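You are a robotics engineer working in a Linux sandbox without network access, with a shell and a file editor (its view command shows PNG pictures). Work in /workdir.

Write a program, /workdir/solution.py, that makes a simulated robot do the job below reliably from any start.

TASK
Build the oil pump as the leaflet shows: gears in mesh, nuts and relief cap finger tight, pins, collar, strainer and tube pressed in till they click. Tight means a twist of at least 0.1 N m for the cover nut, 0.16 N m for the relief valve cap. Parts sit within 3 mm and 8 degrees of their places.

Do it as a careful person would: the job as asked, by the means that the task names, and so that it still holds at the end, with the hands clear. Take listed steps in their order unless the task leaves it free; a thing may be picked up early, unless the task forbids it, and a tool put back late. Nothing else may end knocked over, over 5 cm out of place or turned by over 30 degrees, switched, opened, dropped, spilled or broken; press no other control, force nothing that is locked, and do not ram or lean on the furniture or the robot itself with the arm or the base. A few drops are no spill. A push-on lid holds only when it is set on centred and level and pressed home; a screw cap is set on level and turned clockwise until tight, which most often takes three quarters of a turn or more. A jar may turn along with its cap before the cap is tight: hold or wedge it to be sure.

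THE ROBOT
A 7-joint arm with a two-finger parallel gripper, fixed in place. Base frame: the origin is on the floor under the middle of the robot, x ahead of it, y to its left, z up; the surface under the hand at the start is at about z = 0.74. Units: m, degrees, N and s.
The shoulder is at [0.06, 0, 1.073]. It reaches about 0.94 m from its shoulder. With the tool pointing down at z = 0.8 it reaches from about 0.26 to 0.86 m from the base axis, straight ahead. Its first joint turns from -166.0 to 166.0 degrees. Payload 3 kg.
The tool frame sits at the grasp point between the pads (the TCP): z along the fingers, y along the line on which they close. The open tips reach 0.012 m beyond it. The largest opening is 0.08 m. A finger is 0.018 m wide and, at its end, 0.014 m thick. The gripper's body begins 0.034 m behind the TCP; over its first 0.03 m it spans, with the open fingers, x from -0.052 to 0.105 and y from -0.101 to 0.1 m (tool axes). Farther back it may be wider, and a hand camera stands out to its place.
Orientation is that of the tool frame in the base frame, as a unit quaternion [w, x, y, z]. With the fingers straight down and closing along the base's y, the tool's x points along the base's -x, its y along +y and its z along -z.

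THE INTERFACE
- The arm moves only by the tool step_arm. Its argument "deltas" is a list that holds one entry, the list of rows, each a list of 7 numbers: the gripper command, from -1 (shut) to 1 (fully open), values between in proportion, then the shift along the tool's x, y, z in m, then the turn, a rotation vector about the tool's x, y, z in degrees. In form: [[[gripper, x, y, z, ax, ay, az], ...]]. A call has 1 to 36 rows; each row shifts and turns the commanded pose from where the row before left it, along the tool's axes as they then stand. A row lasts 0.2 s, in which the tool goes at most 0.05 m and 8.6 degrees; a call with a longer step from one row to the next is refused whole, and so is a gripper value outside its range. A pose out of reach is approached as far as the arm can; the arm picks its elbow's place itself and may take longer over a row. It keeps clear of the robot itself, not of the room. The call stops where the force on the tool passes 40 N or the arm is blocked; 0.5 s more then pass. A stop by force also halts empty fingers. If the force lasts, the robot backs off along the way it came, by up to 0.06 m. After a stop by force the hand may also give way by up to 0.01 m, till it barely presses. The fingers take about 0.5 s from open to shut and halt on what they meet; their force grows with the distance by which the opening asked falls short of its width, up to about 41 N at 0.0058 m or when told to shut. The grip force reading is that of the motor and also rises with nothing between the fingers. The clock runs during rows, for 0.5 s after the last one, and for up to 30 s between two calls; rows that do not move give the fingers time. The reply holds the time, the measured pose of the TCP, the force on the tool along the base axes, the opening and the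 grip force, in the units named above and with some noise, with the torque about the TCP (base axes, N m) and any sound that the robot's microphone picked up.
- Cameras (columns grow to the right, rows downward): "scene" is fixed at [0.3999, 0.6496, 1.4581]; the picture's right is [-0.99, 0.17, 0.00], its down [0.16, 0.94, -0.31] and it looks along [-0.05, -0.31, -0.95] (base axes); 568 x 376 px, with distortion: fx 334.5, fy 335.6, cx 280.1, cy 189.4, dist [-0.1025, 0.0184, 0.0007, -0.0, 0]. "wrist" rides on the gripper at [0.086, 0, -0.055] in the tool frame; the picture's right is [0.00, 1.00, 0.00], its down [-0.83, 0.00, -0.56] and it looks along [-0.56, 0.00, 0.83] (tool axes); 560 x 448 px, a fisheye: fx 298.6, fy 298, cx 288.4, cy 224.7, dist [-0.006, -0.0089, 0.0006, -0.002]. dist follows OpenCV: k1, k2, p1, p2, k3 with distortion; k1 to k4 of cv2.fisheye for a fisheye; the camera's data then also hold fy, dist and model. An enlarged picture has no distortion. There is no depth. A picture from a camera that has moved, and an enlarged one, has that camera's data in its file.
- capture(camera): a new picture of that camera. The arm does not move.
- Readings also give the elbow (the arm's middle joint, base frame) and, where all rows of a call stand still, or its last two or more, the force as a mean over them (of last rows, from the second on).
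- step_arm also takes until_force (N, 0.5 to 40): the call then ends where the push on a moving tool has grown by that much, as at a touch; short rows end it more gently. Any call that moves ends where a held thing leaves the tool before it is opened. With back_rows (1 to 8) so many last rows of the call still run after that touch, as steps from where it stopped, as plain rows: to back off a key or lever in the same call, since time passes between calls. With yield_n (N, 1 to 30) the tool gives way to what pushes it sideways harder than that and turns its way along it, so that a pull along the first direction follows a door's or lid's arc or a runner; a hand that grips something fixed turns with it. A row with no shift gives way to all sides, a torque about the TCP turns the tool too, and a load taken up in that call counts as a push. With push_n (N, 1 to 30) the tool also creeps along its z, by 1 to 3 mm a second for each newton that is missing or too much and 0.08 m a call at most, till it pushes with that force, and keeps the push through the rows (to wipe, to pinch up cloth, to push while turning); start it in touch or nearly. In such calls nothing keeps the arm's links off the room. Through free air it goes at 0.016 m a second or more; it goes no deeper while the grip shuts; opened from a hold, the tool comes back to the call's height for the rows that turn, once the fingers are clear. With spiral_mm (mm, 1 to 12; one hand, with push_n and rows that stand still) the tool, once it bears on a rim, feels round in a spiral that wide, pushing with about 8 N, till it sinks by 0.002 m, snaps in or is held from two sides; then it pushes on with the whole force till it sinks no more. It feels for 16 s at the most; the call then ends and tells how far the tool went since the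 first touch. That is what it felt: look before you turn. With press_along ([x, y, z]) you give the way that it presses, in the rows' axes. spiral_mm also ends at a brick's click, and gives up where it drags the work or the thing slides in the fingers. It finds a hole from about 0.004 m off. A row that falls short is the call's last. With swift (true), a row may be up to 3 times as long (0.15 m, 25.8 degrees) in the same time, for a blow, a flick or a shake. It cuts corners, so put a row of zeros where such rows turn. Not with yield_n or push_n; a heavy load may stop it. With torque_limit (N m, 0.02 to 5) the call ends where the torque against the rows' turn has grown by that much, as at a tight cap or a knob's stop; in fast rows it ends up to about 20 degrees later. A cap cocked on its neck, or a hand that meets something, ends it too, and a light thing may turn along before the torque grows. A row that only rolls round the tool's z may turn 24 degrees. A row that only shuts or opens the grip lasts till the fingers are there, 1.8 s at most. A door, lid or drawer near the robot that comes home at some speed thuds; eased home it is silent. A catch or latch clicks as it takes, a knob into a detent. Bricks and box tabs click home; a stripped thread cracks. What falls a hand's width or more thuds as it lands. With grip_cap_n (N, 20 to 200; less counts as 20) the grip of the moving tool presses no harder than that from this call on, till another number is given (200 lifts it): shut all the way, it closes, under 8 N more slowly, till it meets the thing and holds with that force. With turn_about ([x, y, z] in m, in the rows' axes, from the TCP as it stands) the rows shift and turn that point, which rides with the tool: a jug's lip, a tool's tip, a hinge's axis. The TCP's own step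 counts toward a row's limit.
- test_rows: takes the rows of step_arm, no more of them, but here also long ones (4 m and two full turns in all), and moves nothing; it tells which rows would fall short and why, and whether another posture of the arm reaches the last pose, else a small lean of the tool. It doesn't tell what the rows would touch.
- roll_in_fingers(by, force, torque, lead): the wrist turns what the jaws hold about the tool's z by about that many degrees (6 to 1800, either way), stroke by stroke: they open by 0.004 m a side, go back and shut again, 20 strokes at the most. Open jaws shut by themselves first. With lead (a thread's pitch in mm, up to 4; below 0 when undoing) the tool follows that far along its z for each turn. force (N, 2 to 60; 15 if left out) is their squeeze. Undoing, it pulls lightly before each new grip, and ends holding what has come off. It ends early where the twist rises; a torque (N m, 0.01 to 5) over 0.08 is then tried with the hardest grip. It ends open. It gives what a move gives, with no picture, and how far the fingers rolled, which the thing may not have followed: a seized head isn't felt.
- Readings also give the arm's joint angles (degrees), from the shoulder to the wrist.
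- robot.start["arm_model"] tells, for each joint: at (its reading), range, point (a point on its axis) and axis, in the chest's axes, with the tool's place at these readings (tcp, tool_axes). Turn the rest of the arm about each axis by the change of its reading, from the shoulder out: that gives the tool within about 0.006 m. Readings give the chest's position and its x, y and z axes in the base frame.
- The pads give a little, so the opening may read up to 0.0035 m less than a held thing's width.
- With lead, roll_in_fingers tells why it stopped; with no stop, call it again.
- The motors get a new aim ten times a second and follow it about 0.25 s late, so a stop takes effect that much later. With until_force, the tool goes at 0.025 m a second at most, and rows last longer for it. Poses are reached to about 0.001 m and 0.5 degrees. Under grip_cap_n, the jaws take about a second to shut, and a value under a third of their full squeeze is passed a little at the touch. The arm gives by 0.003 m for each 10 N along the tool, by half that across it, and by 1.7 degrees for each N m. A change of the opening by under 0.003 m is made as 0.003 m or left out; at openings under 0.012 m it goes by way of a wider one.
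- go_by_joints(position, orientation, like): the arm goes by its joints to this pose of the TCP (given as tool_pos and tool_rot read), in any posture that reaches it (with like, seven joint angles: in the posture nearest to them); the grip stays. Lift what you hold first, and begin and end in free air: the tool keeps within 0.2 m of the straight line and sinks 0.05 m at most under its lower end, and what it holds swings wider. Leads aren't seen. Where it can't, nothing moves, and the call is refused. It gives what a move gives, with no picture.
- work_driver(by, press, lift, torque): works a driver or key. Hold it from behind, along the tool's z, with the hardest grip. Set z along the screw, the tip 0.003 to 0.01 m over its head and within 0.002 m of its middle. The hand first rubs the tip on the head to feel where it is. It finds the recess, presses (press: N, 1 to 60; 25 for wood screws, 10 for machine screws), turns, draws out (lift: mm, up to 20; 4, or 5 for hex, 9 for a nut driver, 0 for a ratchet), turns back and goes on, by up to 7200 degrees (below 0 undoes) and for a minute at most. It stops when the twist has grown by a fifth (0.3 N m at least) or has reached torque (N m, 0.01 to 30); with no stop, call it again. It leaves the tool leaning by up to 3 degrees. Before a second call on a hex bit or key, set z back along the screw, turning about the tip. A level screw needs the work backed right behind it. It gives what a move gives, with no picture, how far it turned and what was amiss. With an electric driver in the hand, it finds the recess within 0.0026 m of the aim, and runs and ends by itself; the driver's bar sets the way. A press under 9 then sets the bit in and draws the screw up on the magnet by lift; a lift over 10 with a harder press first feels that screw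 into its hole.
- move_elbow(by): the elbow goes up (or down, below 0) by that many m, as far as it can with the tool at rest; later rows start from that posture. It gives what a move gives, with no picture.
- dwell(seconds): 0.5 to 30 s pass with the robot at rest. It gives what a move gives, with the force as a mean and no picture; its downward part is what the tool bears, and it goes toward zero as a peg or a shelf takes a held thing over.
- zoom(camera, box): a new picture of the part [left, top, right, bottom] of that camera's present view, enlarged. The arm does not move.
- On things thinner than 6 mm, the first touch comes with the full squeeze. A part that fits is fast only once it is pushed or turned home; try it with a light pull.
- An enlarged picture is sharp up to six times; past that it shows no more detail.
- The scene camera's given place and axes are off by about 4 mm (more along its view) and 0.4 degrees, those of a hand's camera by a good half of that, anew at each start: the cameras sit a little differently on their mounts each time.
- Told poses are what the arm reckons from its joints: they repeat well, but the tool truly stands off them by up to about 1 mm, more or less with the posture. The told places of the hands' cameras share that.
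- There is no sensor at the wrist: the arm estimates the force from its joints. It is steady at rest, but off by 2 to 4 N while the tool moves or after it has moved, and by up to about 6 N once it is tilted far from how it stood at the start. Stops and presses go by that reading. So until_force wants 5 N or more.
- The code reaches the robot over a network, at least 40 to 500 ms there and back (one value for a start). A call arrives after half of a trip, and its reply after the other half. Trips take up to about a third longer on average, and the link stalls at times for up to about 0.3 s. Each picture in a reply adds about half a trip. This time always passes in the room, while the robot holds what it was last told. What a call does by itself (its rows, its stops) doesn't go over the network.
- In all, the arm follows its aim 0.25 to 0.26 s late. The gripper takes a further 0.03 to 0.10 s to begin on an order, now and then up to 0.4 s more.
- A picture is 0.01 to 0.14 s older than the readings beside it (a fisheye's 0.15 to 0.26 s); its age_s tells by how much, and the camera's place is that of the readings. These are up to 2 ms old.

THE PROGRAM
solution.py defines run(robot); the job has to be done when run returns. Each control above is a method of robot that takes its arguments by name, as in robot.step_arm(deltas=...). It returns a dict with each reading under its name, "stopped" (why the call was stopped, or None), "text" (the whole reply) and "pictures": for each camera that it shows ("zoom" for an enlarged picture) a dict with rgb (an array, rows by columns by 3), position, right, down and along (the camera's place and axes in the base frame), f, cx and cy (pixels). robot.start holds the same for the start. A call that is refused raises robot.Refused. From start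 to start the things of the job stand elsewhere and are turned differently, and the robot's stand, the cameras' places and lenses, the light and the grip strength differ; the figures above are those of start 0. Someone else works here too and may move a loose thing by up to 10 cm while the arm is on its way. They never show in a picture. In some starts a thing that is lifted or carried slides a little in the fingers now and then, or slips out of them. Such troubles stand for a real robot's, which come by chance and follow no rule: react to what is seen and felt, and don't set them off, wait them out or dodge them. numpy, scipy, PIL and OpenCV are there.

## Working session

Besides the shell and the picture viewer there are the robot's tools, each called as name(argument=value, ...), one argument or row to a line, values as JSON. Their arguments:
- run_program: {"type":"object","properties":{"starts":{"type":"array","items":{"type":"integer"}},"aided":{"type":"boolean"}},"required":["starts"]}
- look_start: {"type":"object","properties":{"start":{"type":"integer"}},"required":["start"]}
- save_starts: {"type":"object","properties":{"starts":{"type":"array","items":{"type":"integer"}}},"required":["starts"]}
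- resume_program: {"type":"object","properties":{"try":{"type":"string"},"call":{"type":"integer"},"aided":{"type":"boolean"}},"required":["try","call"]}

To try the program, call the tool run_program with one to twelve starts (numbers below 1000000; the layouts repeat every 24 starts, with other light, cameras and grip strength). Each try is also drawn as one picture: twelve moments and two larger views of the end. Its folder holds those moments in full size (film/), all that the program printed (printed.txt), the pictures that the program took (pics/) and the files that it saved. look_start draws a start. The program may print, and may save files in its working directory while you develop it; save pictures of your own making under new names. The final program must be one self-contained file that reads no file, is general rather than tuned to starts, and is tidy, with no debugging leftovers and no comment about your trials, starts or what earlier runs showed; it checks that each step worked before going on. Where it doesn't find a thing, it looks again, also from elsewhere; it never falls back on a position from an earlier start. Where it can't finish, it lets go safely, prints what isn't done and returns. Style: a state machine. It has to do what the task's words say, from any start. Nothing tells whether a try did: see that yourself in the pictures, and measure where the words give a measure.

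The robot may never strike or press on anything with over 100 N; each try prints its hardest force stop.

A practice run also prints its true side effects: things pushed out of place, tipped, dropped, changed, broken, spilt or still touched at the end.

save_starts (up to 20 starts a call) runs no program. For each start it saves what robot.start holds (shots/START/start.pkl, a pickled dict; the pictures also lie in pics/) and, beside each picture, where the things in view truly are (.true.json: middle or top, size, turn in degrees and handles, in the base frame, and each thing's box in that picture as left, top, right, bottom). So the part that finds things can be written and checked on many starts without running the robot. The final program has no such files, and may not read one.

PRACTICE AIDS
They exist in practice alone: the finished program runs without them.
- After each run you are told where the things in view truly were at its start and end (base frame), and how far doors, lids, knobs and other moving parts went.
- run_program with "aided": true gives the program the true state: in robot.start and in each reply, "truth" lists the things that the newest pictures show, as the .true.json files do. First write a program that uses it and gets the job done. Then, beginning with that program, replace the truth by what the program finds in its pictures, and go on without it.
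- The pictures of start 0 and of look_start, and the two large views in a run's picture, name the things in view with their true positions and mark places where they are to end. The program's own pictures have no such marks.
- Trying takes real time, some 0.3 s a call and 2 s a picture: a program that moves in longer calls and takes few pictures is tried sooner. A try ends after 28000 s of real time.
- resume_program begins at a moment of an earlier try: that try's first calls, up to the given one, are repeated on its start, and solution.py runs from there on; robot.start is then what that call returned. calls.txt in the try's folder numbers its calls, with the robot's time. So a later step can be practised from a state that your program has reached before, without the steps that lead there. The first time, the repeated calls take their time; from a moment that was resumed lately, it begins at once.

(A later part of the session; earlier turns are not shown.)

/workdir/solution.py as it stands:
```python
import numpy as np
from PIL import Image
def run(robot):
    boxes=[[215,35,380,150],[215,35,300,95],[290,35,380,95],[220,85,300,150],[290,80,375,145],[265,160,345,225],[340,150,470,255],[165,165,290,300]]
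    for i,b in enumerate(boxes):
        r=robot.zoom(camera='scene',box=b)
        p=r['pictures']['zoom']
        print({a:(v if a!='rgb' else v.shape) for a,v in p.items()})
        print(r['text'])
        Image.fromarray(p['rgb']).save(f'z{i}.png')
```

```bash
cd /workdir; python3 -c "
from PIL import Image
import pickle
im=Image.new('RGB',(568*3,400*4))
for s in range(12):
    d=pickle.load(open(f'shots/{s}/start.pkl','rb'))
    im.paste(Image.fromarray(d['pictures']['scene']['rgb']),(568*(s%3),400*(s//3)))
im.save('/tmp/a.png')
"
```

```text
(no output)
```

View /tmp/a.png

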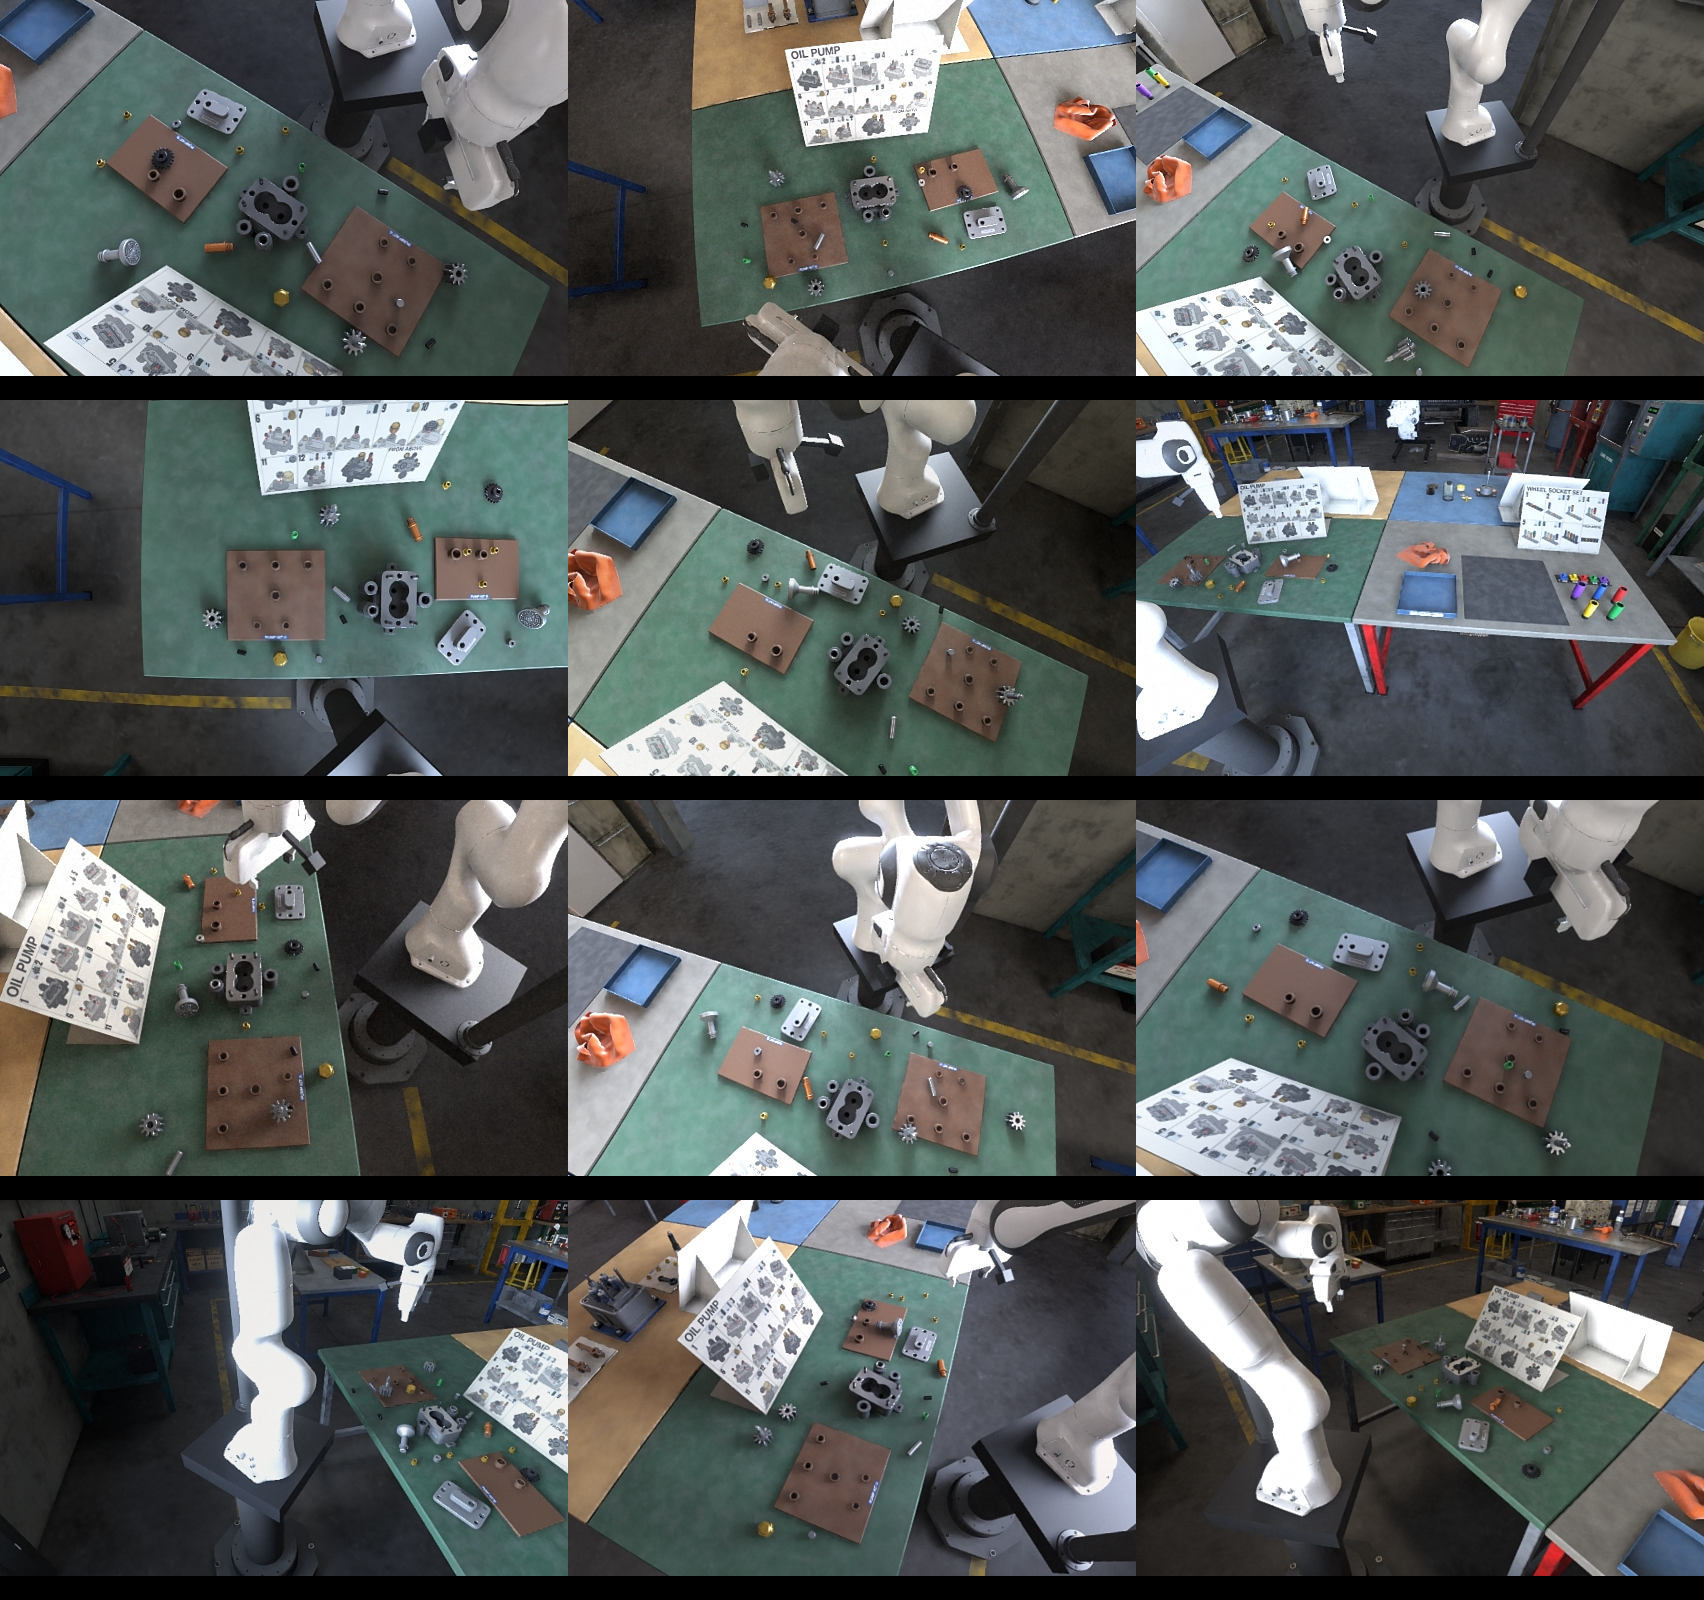

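```bash
cd /workdir; mkdir -p dev; cat > dev/base0.py <<'EOF'
import numpy as np, time
from scipy.spatial.transform import Rotation as Rot
from PIL import Image
def q2R(q): return Rot.from_quat([q[1],q[2],q[3],q[0]]).as_matrix()
def R2q(R):
    x,y,z,w=Rot.from_matrix(R).as_quat(); return [float(w),float(x),float(y),float(z)]
def down(yaw,tilt=0):
    c,s=np.cos(np.radians(yaw)),np.sin(np.radians(yaw))
    x=np.array([c,s,0]);z=np.array([0,0,-1.]);y=np.cross(z,x)
    return np.column_stack([x,y,z])@Rot.from_euler('y',-tilt,degrees=True).as_matrix()
class A:
    def __init__(s,robot):
        s.r=robot;s.last=robot.start;s.g=1.0
    def pose(s): return np.array(s.last['tool_pos']),q2R(s.last['tool_rot'])
    def move(s,p,R=None,g=None,step=0.03,extra=0,**kw):
        p0,R0=s.pose()
        if R is None:R=R0
        if g is not None:s.g=g
        p=np.array(p,float)
        rv=Rot.from_matrix(R0.T@R).as_rotvec()
        n=int(max(1,np.ceil(np.linalg.norm(p-p0)/step),np.ceil(np.degrees(np.linalg.norm(rv))/8)))
        rows=[];Rc=R0
        for i in range(n):
            rows.append([s.g]+list(Rc.T@(p-p0)/n)+list(np.degrees(rv)/n));Rc=Rc@Rot.from_rotvec(rv/n).as_matrix()
        rows+=[[s.g,0,0,0,0,0,0]]*extra
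        t=time.time()
        s.last=s.r.step_arm(deltas=[[[float(v) for v in r] for r in rows]],**kw)
        p1,R1=s.pose()
        print('move',n,'err',np.round((p1-p)*1000,1),np.round(Rot.from_matrix(R.T@R1).as_rotvec(degrees=True),2),s.last['stopped'],list(s.last.get('pictures',{})),round(time.time()-t,2))
        return s.last
    def go(s,p,R,like=None):
        t=time.time()
        kw={} if like is None else {'like':[float(v) for v in like]}
        s.last=s.r.go_by_joints(position=[float(v) for v in p],orientation=R2q(R),**kw)
        p1,R1=s.pose()
        print('go err',np.round((p1-p)*1000,1),np.round(Rot.from_matrix(R.T@R1).as_rotvec(degrees=True),2),s.last['stopped'],s.last['joint angles'],round(time.time()-t,2))
        return s.last
def proj(pic,P):
    d=np.asarray(P)-pic['position']
    x,y,z=d@pic['right'],d@pic['down'],d@pic['along']
    m=pic.get('model')
    if m=='fisheye':
        r=np.hypot(x,y);th=np.arctan2(r,z);k=pic['dist']
        td=th*(1+k[0]*th**2+k[1]*th**4+k[2]*th**6+k[3]*th**8)
        a,b=x*td/np.maximum(r,1e-9),y*td/np.maximum(r,1e-9)
    else:
        a,b=x/z,y/z
        if m=='radial':
            k=pic['dist'];r2=a*a+b*b;f=1+k[0]*r2+k[1]*r2**2+k[4]*r2**3
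            a,b=a*f+2*k[2]*a*b+k[3]*(r2+2*a*a),b*f+k[2]*(r2+2*b*b)+2*k[3]*a*b
    return np.stack([pic['cx']+pic['f']*a,pic['cy']+pic.get('fy',pic['f'])*b],-1)
EOF
cat dev/base0.py > solution.py; cat >> solution.py <<'EOF'
def run(robot):
    a=A(robot)
    print([x for x in dir(robot) if not x.startswith('_')])
    r=a.move([0.2,0.5,1.05],extra=1); print(r['text']); print(r.keys())
    r=a.move([0.2,0.5,1.03]); print(r['text'])
    r=robot.dwell(seconds=0.5); print(r['text'])
    sc=robot.start['pictures']['scene']
    # hand seen from the side
    for k,(x,z) in enumerate([([1,0,0],[0,1,0]),([0,0,1],[0,1,0]),([0,0,-1],[0,1,0])]):
        x=np.array(x,float);z=np.array(z,float);R=np.column_stack([x,np.cross(z,x),z])
        try:
            r=a.go([0.25,0.6,0.95],R)
        except robot.Refused as e: print(e); continue
        print(r['text'])
        u=proj(sc,[0.25,0.5,0.95])
        t=time.time()
        r=robot.zoom(camera='scene',box=[float(u[0]-100),float(u[1]-66),float(u[0]+100),float(u[1]+66)])
        print(time.time()-t,r['text'],r.keys())
        u=proj(sc,[0.25,0.57,0.95])
        r=robot.zoom(camera='scene',box=[float(u[0]-48),float(u[1]-32),float(u[0]+48),float(u[1]+32)])
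    a.go([0.35,0.5,0.95],down(-130))
    t=time.time();r=robot.capture(camera='wrist');print(time.time()-t,r['text'],r.keys())
    for b in ([180,140,380,300],[0,0,560,448],[20,20,160,132],[235,280,329,355]):
        t=time.time();r=robot.zoom(camera='wrist',box=b);print(time.time()-t,r['text'],{k:(v if k!='rgb' else v.shape) for k,v in r['pictures']['zoom'].items()})
    print(r.get('truth'))
EOF
```

```text
(no output)
```

run_program(
  starts=[1],
  aided=true,
)

```text
start 1: the program ran to its end; ended at 27 s after 18 calls; force stops 0; side effects: none; picture: runs/004_start1/film.png
truly, at the start (base frame, m): oil pump body middle [0.412, 0.535, 0.774], turned 131.0 degrees; idler gear middle [0.092, 0.525, 0.752], turned -40.0 degrees; drive gear middle [0.289, 0.815, 0.785], turned -156.0 degrees; pump cover middle [0.532, 0.187, 0.753], turned -48.0 degrees; relief plunger middle [0.243, 0.368, 0.751], turned 15.0 degrees; relief spring middle [0.038, 0.739, 0.755], turned 97.0 degrees; drive sprocket middle [0.578, 0.286, 0.756], turned -166.0 degrees; idler spindle middle [0.204, 0.592, 0.755], turned 102.0 degrees; dowel pin middle [0.211, 0.688, 0.754], turned -177.0 degrees; dowel pin middle [0.115, 0.815, 0.746], turned 14.0 degrees; cover nut middle [0.307, 0.425, 0.746], turned 68.0 degrees; cover nut middle [0.425, 0.216, 0.746], turned 156.0 degrees; cover nut middle [0.57, 0.442, 0.754], turned 163.0 degrees; relief valve cap middle [0.03, 0.644, 0.757], turned -28.0 degrees; retaining collar middle [0.53, 0.423, 0.754], turned -161.0 degrees; pickup strainer middle [0.692, 0.161, 0.76], turned 55.0 degrees
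truly, at the end (base frame, m): oil pump body middle [0.412, 0.535, 0.774], turned 131.0 degrees; idler gear middle [0.092, 0.525, 0.752], turned -40.0 degrees; drive gear middle [0.289, 0.815, 0.785], turned -156.0 degrees; pump cover middle [0.532, 0.187, 0.753], turned -48.0 degrees; relief plunger middle [0.243, 0.368, 0.751], turned 15.0 degrees; relief spring middle [0.038, 0.739, 0.755], turned 97.0 degrees; drive sprocket middle [0.578, 0.286, 0.756], turned -166.0 degrees; idler spindle middle [0.204, 0.592, 0.755], turned 102.0 degrees; dowel pin middle [0.211, 0.688, 0.754], turned -177.0 degrees; dowel pin middle [0.115, 0.815, 0.746], turned 14.0 degrees; cover nut middle [0.518, 0.594, 0.746], turned -48.0 degrees; cover nut middle [0.307, 0.425, 0.746], turned 68.0 degrees; cover nut middle [0.425, 0.216, 0.746], turned 156.0 degrees; cover nut middle [0.57, 0.442, 0.754], turned 163.0 degrees; relief valve cap middle [0.03, 0.644, 0.757], turned -28.0 degrees; retaining collar middle [0.53, 0.423, 0.754], turned -161.0 degrees
ight': array([-0.7676,  0.641 , -0.0024]), 'down': array([0.5291, 0.6355, 0.5623]), 'along': array([ 0.3619,  0.4303, -0.827 ]), 'f': 1644.9, 'cx': 318.8, 'cy': -264.4, 'age_s': 0.181, 'rgb': (560, 560, 3)}
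[{'name': 'oil pump body', 'centre': [0.412, 0.535, 0.774], 'size': [0.176, 0.17, 0.069], 'yaw': 131.0, 'tilt': 0, 'foot_top_z': [0.74, 0.809]}, {'name': 'idler gear', 'centre': [0.092, 0.525, 0.752], 'size': [0.048, 0.046, 0.025], 'yaw': -40.0, 'tilt': 0, 'foot_top_z': [0.74, 0.765]}, {'name': 'drive gear', 'centre': [0.289, 0.815, 0.785], 'size': [0.048, 0.046, 0.09], 'yaw': -156.0, 'tilt': 0, 'foot_top_z': [0.74, 0.83]}, {'name': 'pump cover', 'centre': [0.532, 0.187, 0.753], 'size': [0.132, 0.086, 0.026], 'yaw': -48.0, 'tilt': 0, 'foot_top_z': [0.74, 0.766]}, {'name': 'relief plunger', 'centre': [0.243, 0.368, 0.751], 'size': [0.016, 0.016, 0.022], 'yaw': 15.0, 'tilt': 0, 'foot_top_z': [0.74, 0.762]}, {'name': 'relief spring', 'centre': [0.038, 0.739, 0.755], 'size': [0.014, 0.014, 0.03], 'yaw': 97.0, 'tilt': 0, 'foot_top_z': [0.74, 0.77]}, {'name': 'drive sprocket', 'centre': [0.578, 0.286, 0.756], 'size': [0.053, 0.053, 0.017], 'yaw': -166.0, 'tilt': 0, 'foot_top_z': [0.748, 0.765]}, {'name': 'idler spindle', 'centre': [0.204, 0.592, 0.755], 'size': [0.014, 0.014, 0.05], 'yaw': 102.0, 'tilt': 90, 'foot_top_z': [0.748, 0.762]}, {'name': 'dowel pin', 'centre': [0.211, 0.688, 0.754], 'size': [0.012, 0.012, 0.022], 'yaw': -177.0, 'tilt': 90, 'foot_top_z': [0.748, 0.76]}, {'name': 'dowel pin', 'centre': [0.115, 0.815, 0.746], 'size': [0.012, 0.012, 0.022], 'yaw': 14.0, 'tilt': 90, 'foot_top_z': [0.74, 0.752]}, {'name': 'cover nut', 'centre': [0.518, 0.594, 0.746], 'size': [0.018, 0.018, 0.012], 'yaw': -48.0, 'tilt': 0, 'foot_top_z': [0.74, 0.752]}, {'name': 'cover nut', 'centre': [0.307, 0.425, 0.746], 'size': [0.018, 0.018, 0.012], 'yaw': 68.0, 'tilt': 0, 'foot_top_z': [0.74, 0.752]}, {'name': 'cover nut', 'centre': [0.425, 0.216, 0.746], 'size': [0.018, 0.018, 0.012],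 'yaw': 156.0, 'tilt': 0, 'foot_top_z': [0.74, 0.752]}, {'name': 'cover nut', 'centre': [0.57, 0.442, 0.754], 'size': [0.018, 0.018, 0.012], 'yaw': 163.0, 'tilt': 0, 'foot_top_z': [0.748, 0.76]}, {'name': 'relief valve cap', 'centre': [0.03, 0.644, 0.757], 'size': [0.03, 0.035, 0.024], 'yaw': -28.0, 'tilt': 19, 'foot_top_z': [0.738, 0.776]}, {'name': 'retaining collar', 'centre': [0.53, 0.423, 0.754], 'size': [0.022, 0.022, 0.012], 'yaw': -161.0, 'tilt': 0, 'foot_top_z': [0.748, 0.76]}]
```

```bash
cd /workdir; head -c 6500 runs/004_start1/printed.txt | cut -c1-420; ls runs/004_start1/pics | grep png | tr '\n' ' '; cat runs/004_start1/calls.txt
```

```text
['Refused', 'start']
move 5 err [-0.3  0.  -0.4] [0.11 0.   0.  ] None [] 1.67
time_s: 1.9
tool_pos: [0.1997, 0.5, 1.0496]
tool_rot: [0.0, 0.0, 1.0, 0.0]
ft_force: [-1.3, -1.9, 1.2]
ft_torque: [0.05, -0.14, 0.16]
opening: 0.0799
grip_force: 0.1
joint angles: [58.1, -3.7, 16.1, 126.1, 1.2, 57.4, 73.5]
elbow: [0.0721, 0.0621, 1.3929]
joints allow a turn about the tool's z of: [40.0, -280.0]
chest position: [0.0, 0.0, 1.073]
chest axes: [[1.0, -0.0001, 0.0], [0.0001, 1.0, 0.0], [0.0, 0.0, 1.0]]
dict_keys(['stopped', 'text', 'time_s', 'tool_pos', 'tool_rot', 'ft_force', 'ft_torque', 'opening', 'grip_force', 'joint angles', 'elbow', "joints allow a turn about the tool's z of", 'chest position', 'chest axes', 'truth', 'pictures'])
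move 1 err [-0.3 -0.1  0.9] [0. 0. 0.] None [] 0.9
time_s: 2.9
tool_pos: [0.1997, 0.4999, 1.0309]
tool_rot: [0.0, 0.0, 1.0, 0.0]
ft_force: [-0.5, 0.3, 2.3]
ft_torque: [-0.05, -0.09, 0.26]
opening: 0.0799
grip_force: 0.1
joint angles: [58.0, -2.4, 16.3, 127.5, 0.8, 54.7, 73.8]
elbow: [0.075, 0.0681, 1.3918]
joints allow a turn about the tool's z of: [40.0, -280.0]
chest position: [0.0, 0.0, 1.073]
chest axes: [[1.0, 0.0, 0.0], [0.0, 1.0, 0.0], [0.0, 0.0, 1.0]]
time_s: 4.3
tool_pos: [0.1997, 0.5, 1.031]
tool_rot: [0.0, 0.0, 1.0, 0.0]
ft_force: [-0.5, 0.3, 2.1]
mean force: [-0.51, 0.31, 2.12]
ft_torque: [-0.04, -0.1, 0.26]
opening: 0.0799
grip_force: 0.2
joint angles: [58.0, -2.4, 16.3, 127.5, 0.8, 54.7, 73.8]
elbow: [0.075, 0.0681, 1.3918]
chest position: [0.0, 0.0, 1.073]
chest axes: [[1.0, 0.0, 0.0], [0.0, 1.0, 0.0], [0.0, 0.0, 1.0]]
go err [ 0.1 -0.1  0.4] [0. 0. 0.] None [-0.2, 47.9, 65.7, 129.3, 144.3, 45.1, 69.0] 2.89
time_s: 8.7
tool_pos: [0.2501, 0.5999, 0.9504]
tool_rot: [0.707, -0.707, 0.0, 0.0]
ft_force: [0.4, 1.0, 0.2]
ft_torque: [0.4, -0.37, -0.01]
opening: 0.0799
grip_force: 0.1
joint angles: [-0.2, 47.9, 65.7, 129.3, 144.3, 45.1, 69.0]
elbow: [0.3169, 0.074, 1.2599]
chest position: [0.0, 0.0, 1.073]
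chest axes: [[1.0, 0.0, 0.0], [0.0, 1.0, 0.0], [0.0, 0.0, 1.0]]
1.678584337234497 2.72 times; it has an f, cx and cy of its own dict_keys(['stopped', 'text', '2.72 times; it has an f, cx and cy of its own', 'truth', 'pictures'])
go err [ 0.1 -0.4  0.1] [ 0.23  0.11 -0.11] None [10.2, 35.1, 55.2, 131.1, 145.9, 53.0, -9.7] 2.6
time_s: 12.4
tool_pos: [0.2501, 0.5996, 0.9501]
tool_rot: [0.501, -0.498, -0.501, -0.5]
ft_force: [1.4, 1.4, -0.1]
ft_torque: [0.34, -0.31, 0.03]
opening: 0.0799
grip_force: 0.0
joint angles: [10.2, 35.1, 55.2, 131.1, 145.9, 53.0, -9.7]
elbow: [0.265, 0.1061, 1.3048]
chest position: [0.0, 0.0, 1.073]
chest axes: [[1.0, 0.0, 0.0], [0.0, 1.0, 0.0], [0.0, 0.0, 1.0]]
1.241157054901123 2.72 times; it has an f, cx and cy of its own dict_keys(['stopped', 'text', '2.72 times; it has an f, cx and cy of its own', 'truth', 'pictures'])
go err [-0.2  0.1 -0.1] [0. 0. 0.] None [33.7, 23.4, 32.2, 132.7, 150.3, 60.3, -177.7] 3.83
time_s: 18.4
tool_pos: [0.2498, 0.6001, 0.9499]
tool_rot: [0.5, -0.5, 0.5, 0.5]
ft_force: [1.8, 0.7, 0.0]
ft_torque: [0.42, -0.37, 0.11]
opening: 0.0799
grip_force: 0.1
joint angles: [33.7, 23.4, 32.2, 132.7, 150.3, 60.3, -177.7]
elbow: [0.1931, 0.1419, 1.3351]
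chest position: [0.0, 0.0, 1.073]
chest axes: [[1.0, 0.0, 0.0], [0.0, 1.0, 0.0], [0.0, 0.0, 1.0]]
1.68434476852417 2.72 times; it has an f, cx and cy of its own dict_keys(['stopped', 'text', '2.72 times; it has an f, cx and cy of its own', 'truth', 'pictures'])
go err [ 0.  -0.2  0.2] [ 0.2  -0.16 -0.05] None [85.7, 15.1, -26.6, 119.8, 8.9, 47.0, 3.7] 4.3
2.808650016784668 taken dict_keys(['stopped', 'text', 'taken', 'truth', 'pictures'])
1.7295491695404053 2.61 times; it has an f, cx and cy of its own {'position': array([0.2959, 0.4342, 1.0051]), 'right': array([-0.7676,  0.641 , -0.0024]), 'down': array([0.5291, 0.6355, 0.5624]), 'along': array([ 0.362 ,  0.4304, -0.8269]), 'f': 779.5, 'cx': 305.2, 'cy': 293.7, 'age_s': 0.18, 'rgb': (560, 560, 3)}
1.5796313285827637 0.44 times; it has an f, cx and cy of its own {'position': array([0.2959, 0.4342, 1.005 ]), 'right': array([-0.7676,  0.641 , -0.0024]), 'down': array([0.5291, 0.6355, 0.5623]), 'along': array([ 0.3619,  0.4303, -0.827 ]), 'f': 130.6, 'cx': 279.8, 'cy': 279.8, 'age_s': 0.181, 'rgb': (560, 560, 3)}
1.391906499862671 1.04 times; it has an f, cx and cy of its own {'position': array([0.2959, 0.4342, 1.005 ]), 'right': array([-0.7675,  0.6411, -0.0024]), 'down': array([0.5291, 0.6355, 0.5623]), 'along': array([ 0.3619,  0.4303, -0.827 ]), 'f': 311.2, 'cx': 667.1, 'cy': 667.1, 'age_s': 0.183, 'rgb': (560, 560, 3)}
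1.4302546977996826 5.51 times; it has an f, cx and cy of its own {'position': array([0.2959, 0.4342, 1.005 ]), 'right': array([-0.7676,  0.641 , -0.0024]), 'down': array([0.5291, 0.6355, 0.5623]), 'along': array([ 0.3619,  0.4303, -0.827 ]), 'f': 1644.9, 'cx': 318.8, 'cy': -264.4, 'age_s': 0.181, 'rgb': (560, 560, 3)}
[{'name': 'oil pump body', 'centre': [0.412, 0.535, 0.774], 'size': [0.176, 0.17, 0.069], 'yaw': 131.0, 'tilt': 0, 'foot_top_z': [0.74, 0.809]}, {'name': 'idler gear', 'centre': [0.092, 0.525, 0.752], 'size': [0.048, 0.046, 0.025], 'yaw': -40.0, 'tilt': 0, 'foot_top_z': [0.74, 0.765]}, {'name': 'drive gear', 'centre': [0.289, 0.815, 0.785], 'size': [0.048, 0.046, 0.09], 'yaw': -156.0, 'tilt': 0, 'foot_top_z': [0.74, 
000_scene.png 000_wrist.png 006_zoom.png 007_zoom.png 009_zoom.png 010_zoom.png 013_zoom.png 014_zoom.png 017_wrist.png 018_zoom.png 019_zoom.png 020_zoom.png 021_zoom.png 1 1.9 s step_arm
2 2.9 s step_arm
3 4.3 s dwell
4 8.7 s go_by_joints
5 9.0 s zoom
6 9.4 s zoom
7 12.4 s go_by_joints
8 12.9 s zoom
9 13.3 s zoom
10 18.4 s go_by_joints
11 18.8 s zoom
12 19.3 s zoom
13 24.7 s go_by_joints
14 25.0 s capture
15 25.5 s zoom
16 26.0 s zoom
17 26.4 s zoom
18 26.9 s zoom
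```

```bash
cd /workdir; cat > dev/mont.py <<'EOF'
import sys
from PIL import Image
def mont(fs,cols,out='/tmp/a.png',scale=1.0):
    ims=[Image.open(f).convert('RGB') if isinstance(f,str) else Image.fromarray(f) for f in fs]
    w=max(i.width for i in ims);h=max(i.height for i in ims)
    rows=(len(ims)+cols-1)//cols
    im=Image.new('RGB',(w*cols,h*rows))
    for k,i in enumerate(ims): im.paste(i,(w*(k%cols),h*(k//cols)))
    if scale!=1: im=im.resize((int(im.width*scale),int(im.height*scale)),Image.LANCZOS)
    im.save(out)
if __name__=='__main__':
    mont(sys.argv[4:],int(sys.argv[2]),sys.argv[1],float(sys.argv[3]))
EOF
P=runs/004_start1/pics; python3 dev/mont.py /tmp/a.png 3 1 $P/006_zoom.png $P/009_zoom.png $P/013_zoom.png $P/007_zoom.png $P/010_zoom.png $P/014_zoom.png;  python3 dev/mont.py /tmp/b.png 3 1 $P/017_wrist.png $P/018_zoom.png $P/021_zoom.png
```

```text
(no output)
```

View /tmp/a.png

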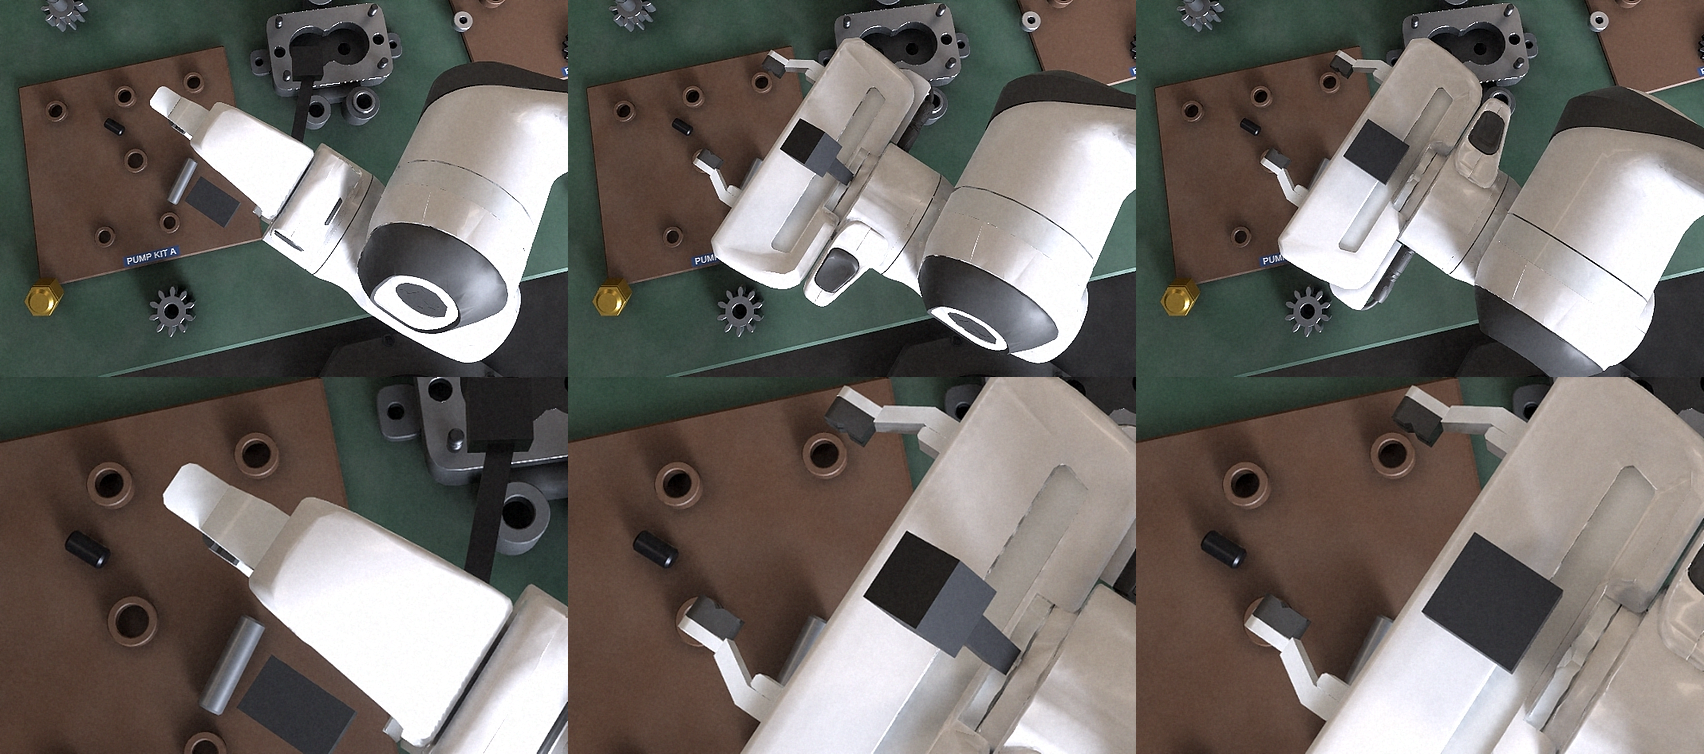

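View /tmp/b.png

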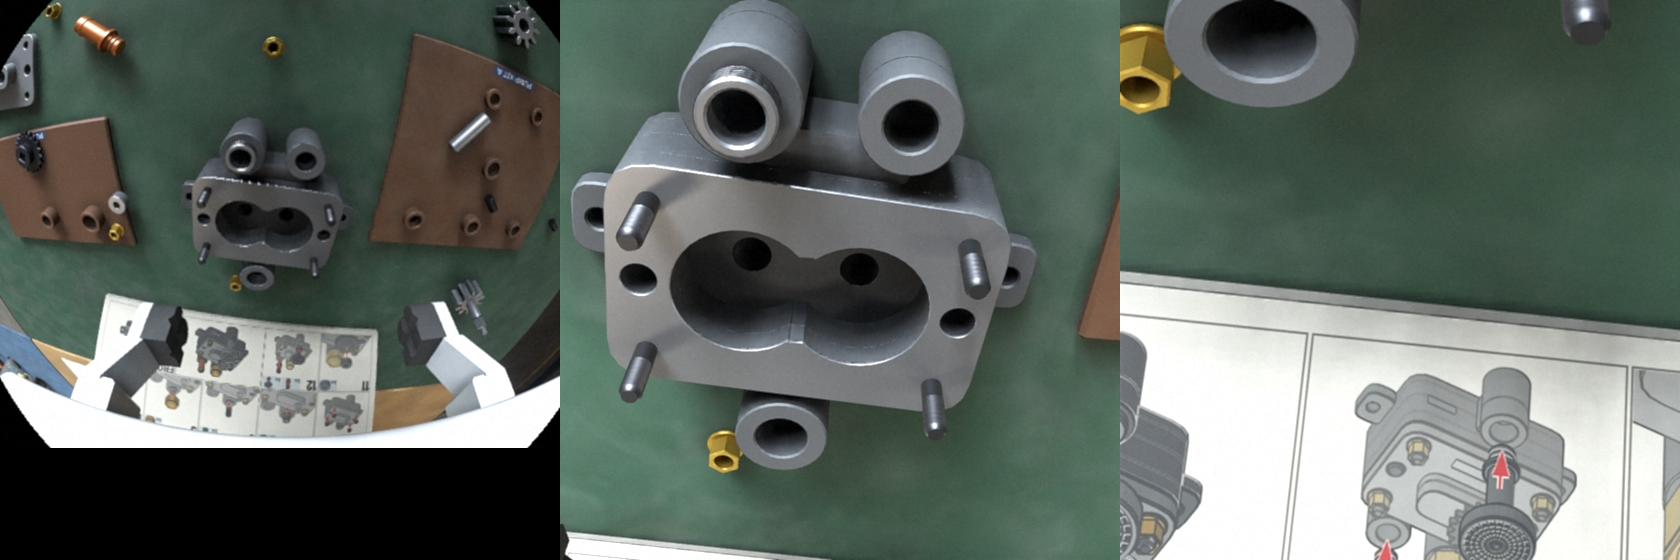

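```bash
cd /workdir; cat >> dev/base0.py <<'EOF'
def zoom_at(robot,cam,P,mag):
    u=proj(cam,P)
    if cam.get('model')=='fisheye': w=h=280/mag
    else: w,h=284/mag,188/mag
    return robot.zoom(camera='wrist' if cam.get('model')=='fisheye' else 'scene',box=[float(u[0]-w),float(u[1]-h),float(u[0]+w),float(u[1]+h)])
CAMP=np.array([0.086,0,-0.055]);CAMZ=np.array([-0.5621,0,0.8271])
def view_pose(P,yaw,elev,dist):
    # camera looks at P from azimuth yaw, elevation elev
    R=down(yaw,-(elev-55.8))
    return np.asarray(P)-R@(CAMP+dist*CAMZ),R
def wcam(a):
    w=dict(a.r.start['pictures']['wrist']);p,R=a.pose()
    w['position']=p+R@CAMP;w['along']=R@CAMZ;w['right']=R[:,1];w['down']=np.cross(w['along'],w['right'])
    return w
EOF
cat dev/base0.py > solution.py; cat >> solution.py <<'EOF'
def run(robot):
    a=A(robot)
    sc=robot.start['pictures']['scene']
    a.move([0.2,0.5,1.1])
    for k,(x,z,P) in enumerate([([1,0,0],[0,1,0],[0.23,0.52,1.25]),([0,0,1],[0,1,0],[0.23,0.52,1.25]),([0,-0.7071,0.7071],[0,0.7071,0.7071],[0.23,0.52,1.28]),([1,0,0],[0,0,1],[0.23,0.52,1.28])]):
        x=np.array(x,float);z=np.array(z,float);R=np.column_stack([x,np.cross(z,x),z])
        try:
            r=a.go(P,R)
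        except robot.Refused as e: print(e); continue
        print(r['tool_pos'],r['tool_rot'])
        zoom_at(robot,sc,np.array(P)-0.03*z,2.0)
        if k==1:
            a.move(P,R,g=-0.7,extra=4); print(a.last['opening'])
            zoom_at(robot,sc,np.array(P),6.0)
        if k==3:
            zoom_at(robot,sc,np.array(P),6.0)
    a.go([0.3,0.5,1.05],down(-130))
    p,R=a.pose()
    for g in (1,0,-0.6,-1):
        a.move(p,R,g=g,extra=4); print(a.last['opening'],a.last['grip_force'])
        zoom_at(robot,wcam(a),p+R@[0,0.04*(g>0),0],3.5)
EOF
```

```text
(no output)
```

run_program(
  starts=[1],
)

```text
start 1: the program ran to its end; ended at 28 s after 18 calls; force stops 0; side effects: none; picture: runs/005_start1/film.png
truly, at the start (base frame, m): oil pump body middle [0.412, 0.535, 0.774], turned 131.0 degrees; idler gear middle [0.092, 0.525, 0.752], turned -40.0 degrees; drive gear middle [0.289, 0.815, 0.785], turned -156.0 degrees; pump cover middle [0.532, 0.187, 0.753], turned -48.0 degrees; relief plunger middle [0.243, 0.368, 0.751], turned 15.0 degrees; relief spring middle [0.038, 0.739, 0.755], turned 97.0 degrees; drive sprocket middle [0.578, 0.286, 0.756], turned -166.0 degrees; idler spindle middle [0.204, 0.592, 0.755], turned 102.0 degrees; dowel pin middle [0.211, 0.688, 0.754], turned -177.0 degrees; dowel pin middle [0.115, 0.815, 0.746], turned 14.0 degrees; cover nut middle [0.307, 0.425, 0.746], turned 68.0 degrees; cover nut middle [0.425, 0.216, 0.746], turned 156.0 degrees; cover nut middle [0.57, 0.442, 0.754], turned 163.0 degrees; relief valve cap middle [0.03, 0.644, 0.757], turned -28.0 degrees; retaining collar middle [0.53, 0.423, 0.754], turned -161.0 degrees; pickup strainer middle [0.692, 0.161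, 0.76], turned 55.0 degrees
truly, at the end (base frame, m): oil pump body middle [0.412, 0.535, 0.774], turned 131.0 degrees; idler gear middle [0.092, 0.525, 0.752], turned -40.0 degrees; drive gear middle [0.289, 0.815, 0.785], turned -156.0 degrees; pump cover middle [0.532, 0.187, 0.753], turned -48.0 degrees; relief plunger middle [0.243, 0.368, 0.751], turned 15.0 degrees; relief spring middle [0.038, 0.739, 0.755], turned 97.0 degrees; drive sprocket middle [0.578, 0.286, 0.756], turned -166.0 degrees; idler spindle middle [0.204, 0.592, 0.755], turned 102.0 degrees; dowel pin middle [0.211, 0.688, 0.754], turned -177.0 degrees; dowel pin middle [0.115, 0.815, 0.746], turned 14.0 degrees; cover nut middle [0.518, 0.594, 0.746], turned -48.0 degrees; cover nut middle [0.307, 0.425, 0.746], turned 68.0 degrees; cover nut middle [0.425, 0.216, 0.746], turned 156.0 degrees; cover nut middle [0.57, 0.442, 0.754], turned 163.0 degrees; relief valve cap middle [0.03, 0.644, 0.757], turned -28.0 degrees; retaining collar middle [0.53, 0.423, 0.754], turned -161.0 degrees
move 6 err [0.4 0.2 0.6] [ 0.11  0.   -0.11] None [] 1.44
go err [ 0.3 -0.5 -0.1] [-0.16  0.16  0.  ] None [127.5, -36.8, -50.4, 130.8, 154.8, 13.4, 87.0] 3.55
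[0.2303, 0.5195, 1.2499] [-0.706, 0.708, -0.001, 0.001]
go err [ 0.  -0.4 -0.6] [0. 0. 0.] None [77.9, -23.9, -7.2, 136.6, 138.0, 28.4, 35.3] 2.0
[0.23, 0.5196, 1.2494] [0.5, -0.5, -0.5, -0.5]
move 1 err [-0.4  0.4  0.3] [0. 0. 0.] None [] 1.58
0.0122
it found no way there; nothing moved
it found no way there; nothing moved
go err [ 0.1 -0.3  0.1] [ 0.05 -0.1  -0.05] None [71.0, 2.3, -6.8, 119.0, 0.3, 58.7, 14.1] 2.74
move 1 err [-0.2  0.1  0. ] [-0.15  0.06  0.15] None [] 2.35
0.0799 0.0
move 1 err [-0.2  0.1  0. ] [-0.15  0.06  0.15] None [] 1.84
0.04 0.1
move 1 err [ 0.1 -0.1  0.2] [ 0.21  0.1  -0.26] None [] 1.43
0.0158 0.0
move 1 err [ 0.1 -0.1  0.2] [ 0.21  0.1  -0.26] None [] 1.7
0.0 28.6
```

```bash
cd /workdir; P=runs/005_start1/pics; ls $P/*zoom.png; python3 - <<'EOF'
import sys,json,glob,numpy as np,cv2
sys.path.insert(0,'dev')
from base0 import *
from mont import mont
fs=sorted(glob.glob('runs/005_start1/pics/*zoom.png'))
def load(f):
    d=json.load(open(f[:-3]+'json'));d={k:(np.array(v) if isinstance(v,list) else v) for k,v in d.items()};d['rgb']=cv2.imread(f)[:,:,::-1].copy();return d
def grid(pic,p,R,ax,off=0):
    im=cv2.resize(pic['rgb'],None,fx=1.5,fy=1.5,interpolation=cv2.INTER_CUBIC)
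    for i in range(-12,13,2):
        for j in range(-12,3,2):
            v=np.zeros(3);v[ax]=i*0.01;v[2]=j*0.01;v[1-ax]=off
            u=(proj(pic,p+R@v)+.5)*1.5-.5
            cv2.circle(im,(int(u[0]),int(u[1])),2,(255,0,0) if i and j else (0,255,255),-1)
    return im
a=grid(load(fs[0]),np.array([0.2303, 0.5195, 1.2499]),q2R([-0.706, 0.708, -0.001, 0.001]),0)
b=grid(load(fs[1]),np.array([0.23, 0.5196, 1.2494]),q2R([0.5,-.5,-.5,-.5]),1)
mont([a,b],2,'/tmp/a.png')
mont(fs[2:],3,'/tmp/b.png')
EOF
```

```text
runs/005_start1/pics/004_zoom.png
runs/005_start1/pics/006_zoom.png
runs/005_start1/pics/009_zoom.png
runs/005_start1/pics/015_zoom.png
runs/005_start1/pics/017_zoom.png
runs/005_start1/pics/020_zoom.png
runs/005_start1/pics/022_zoom.png
```

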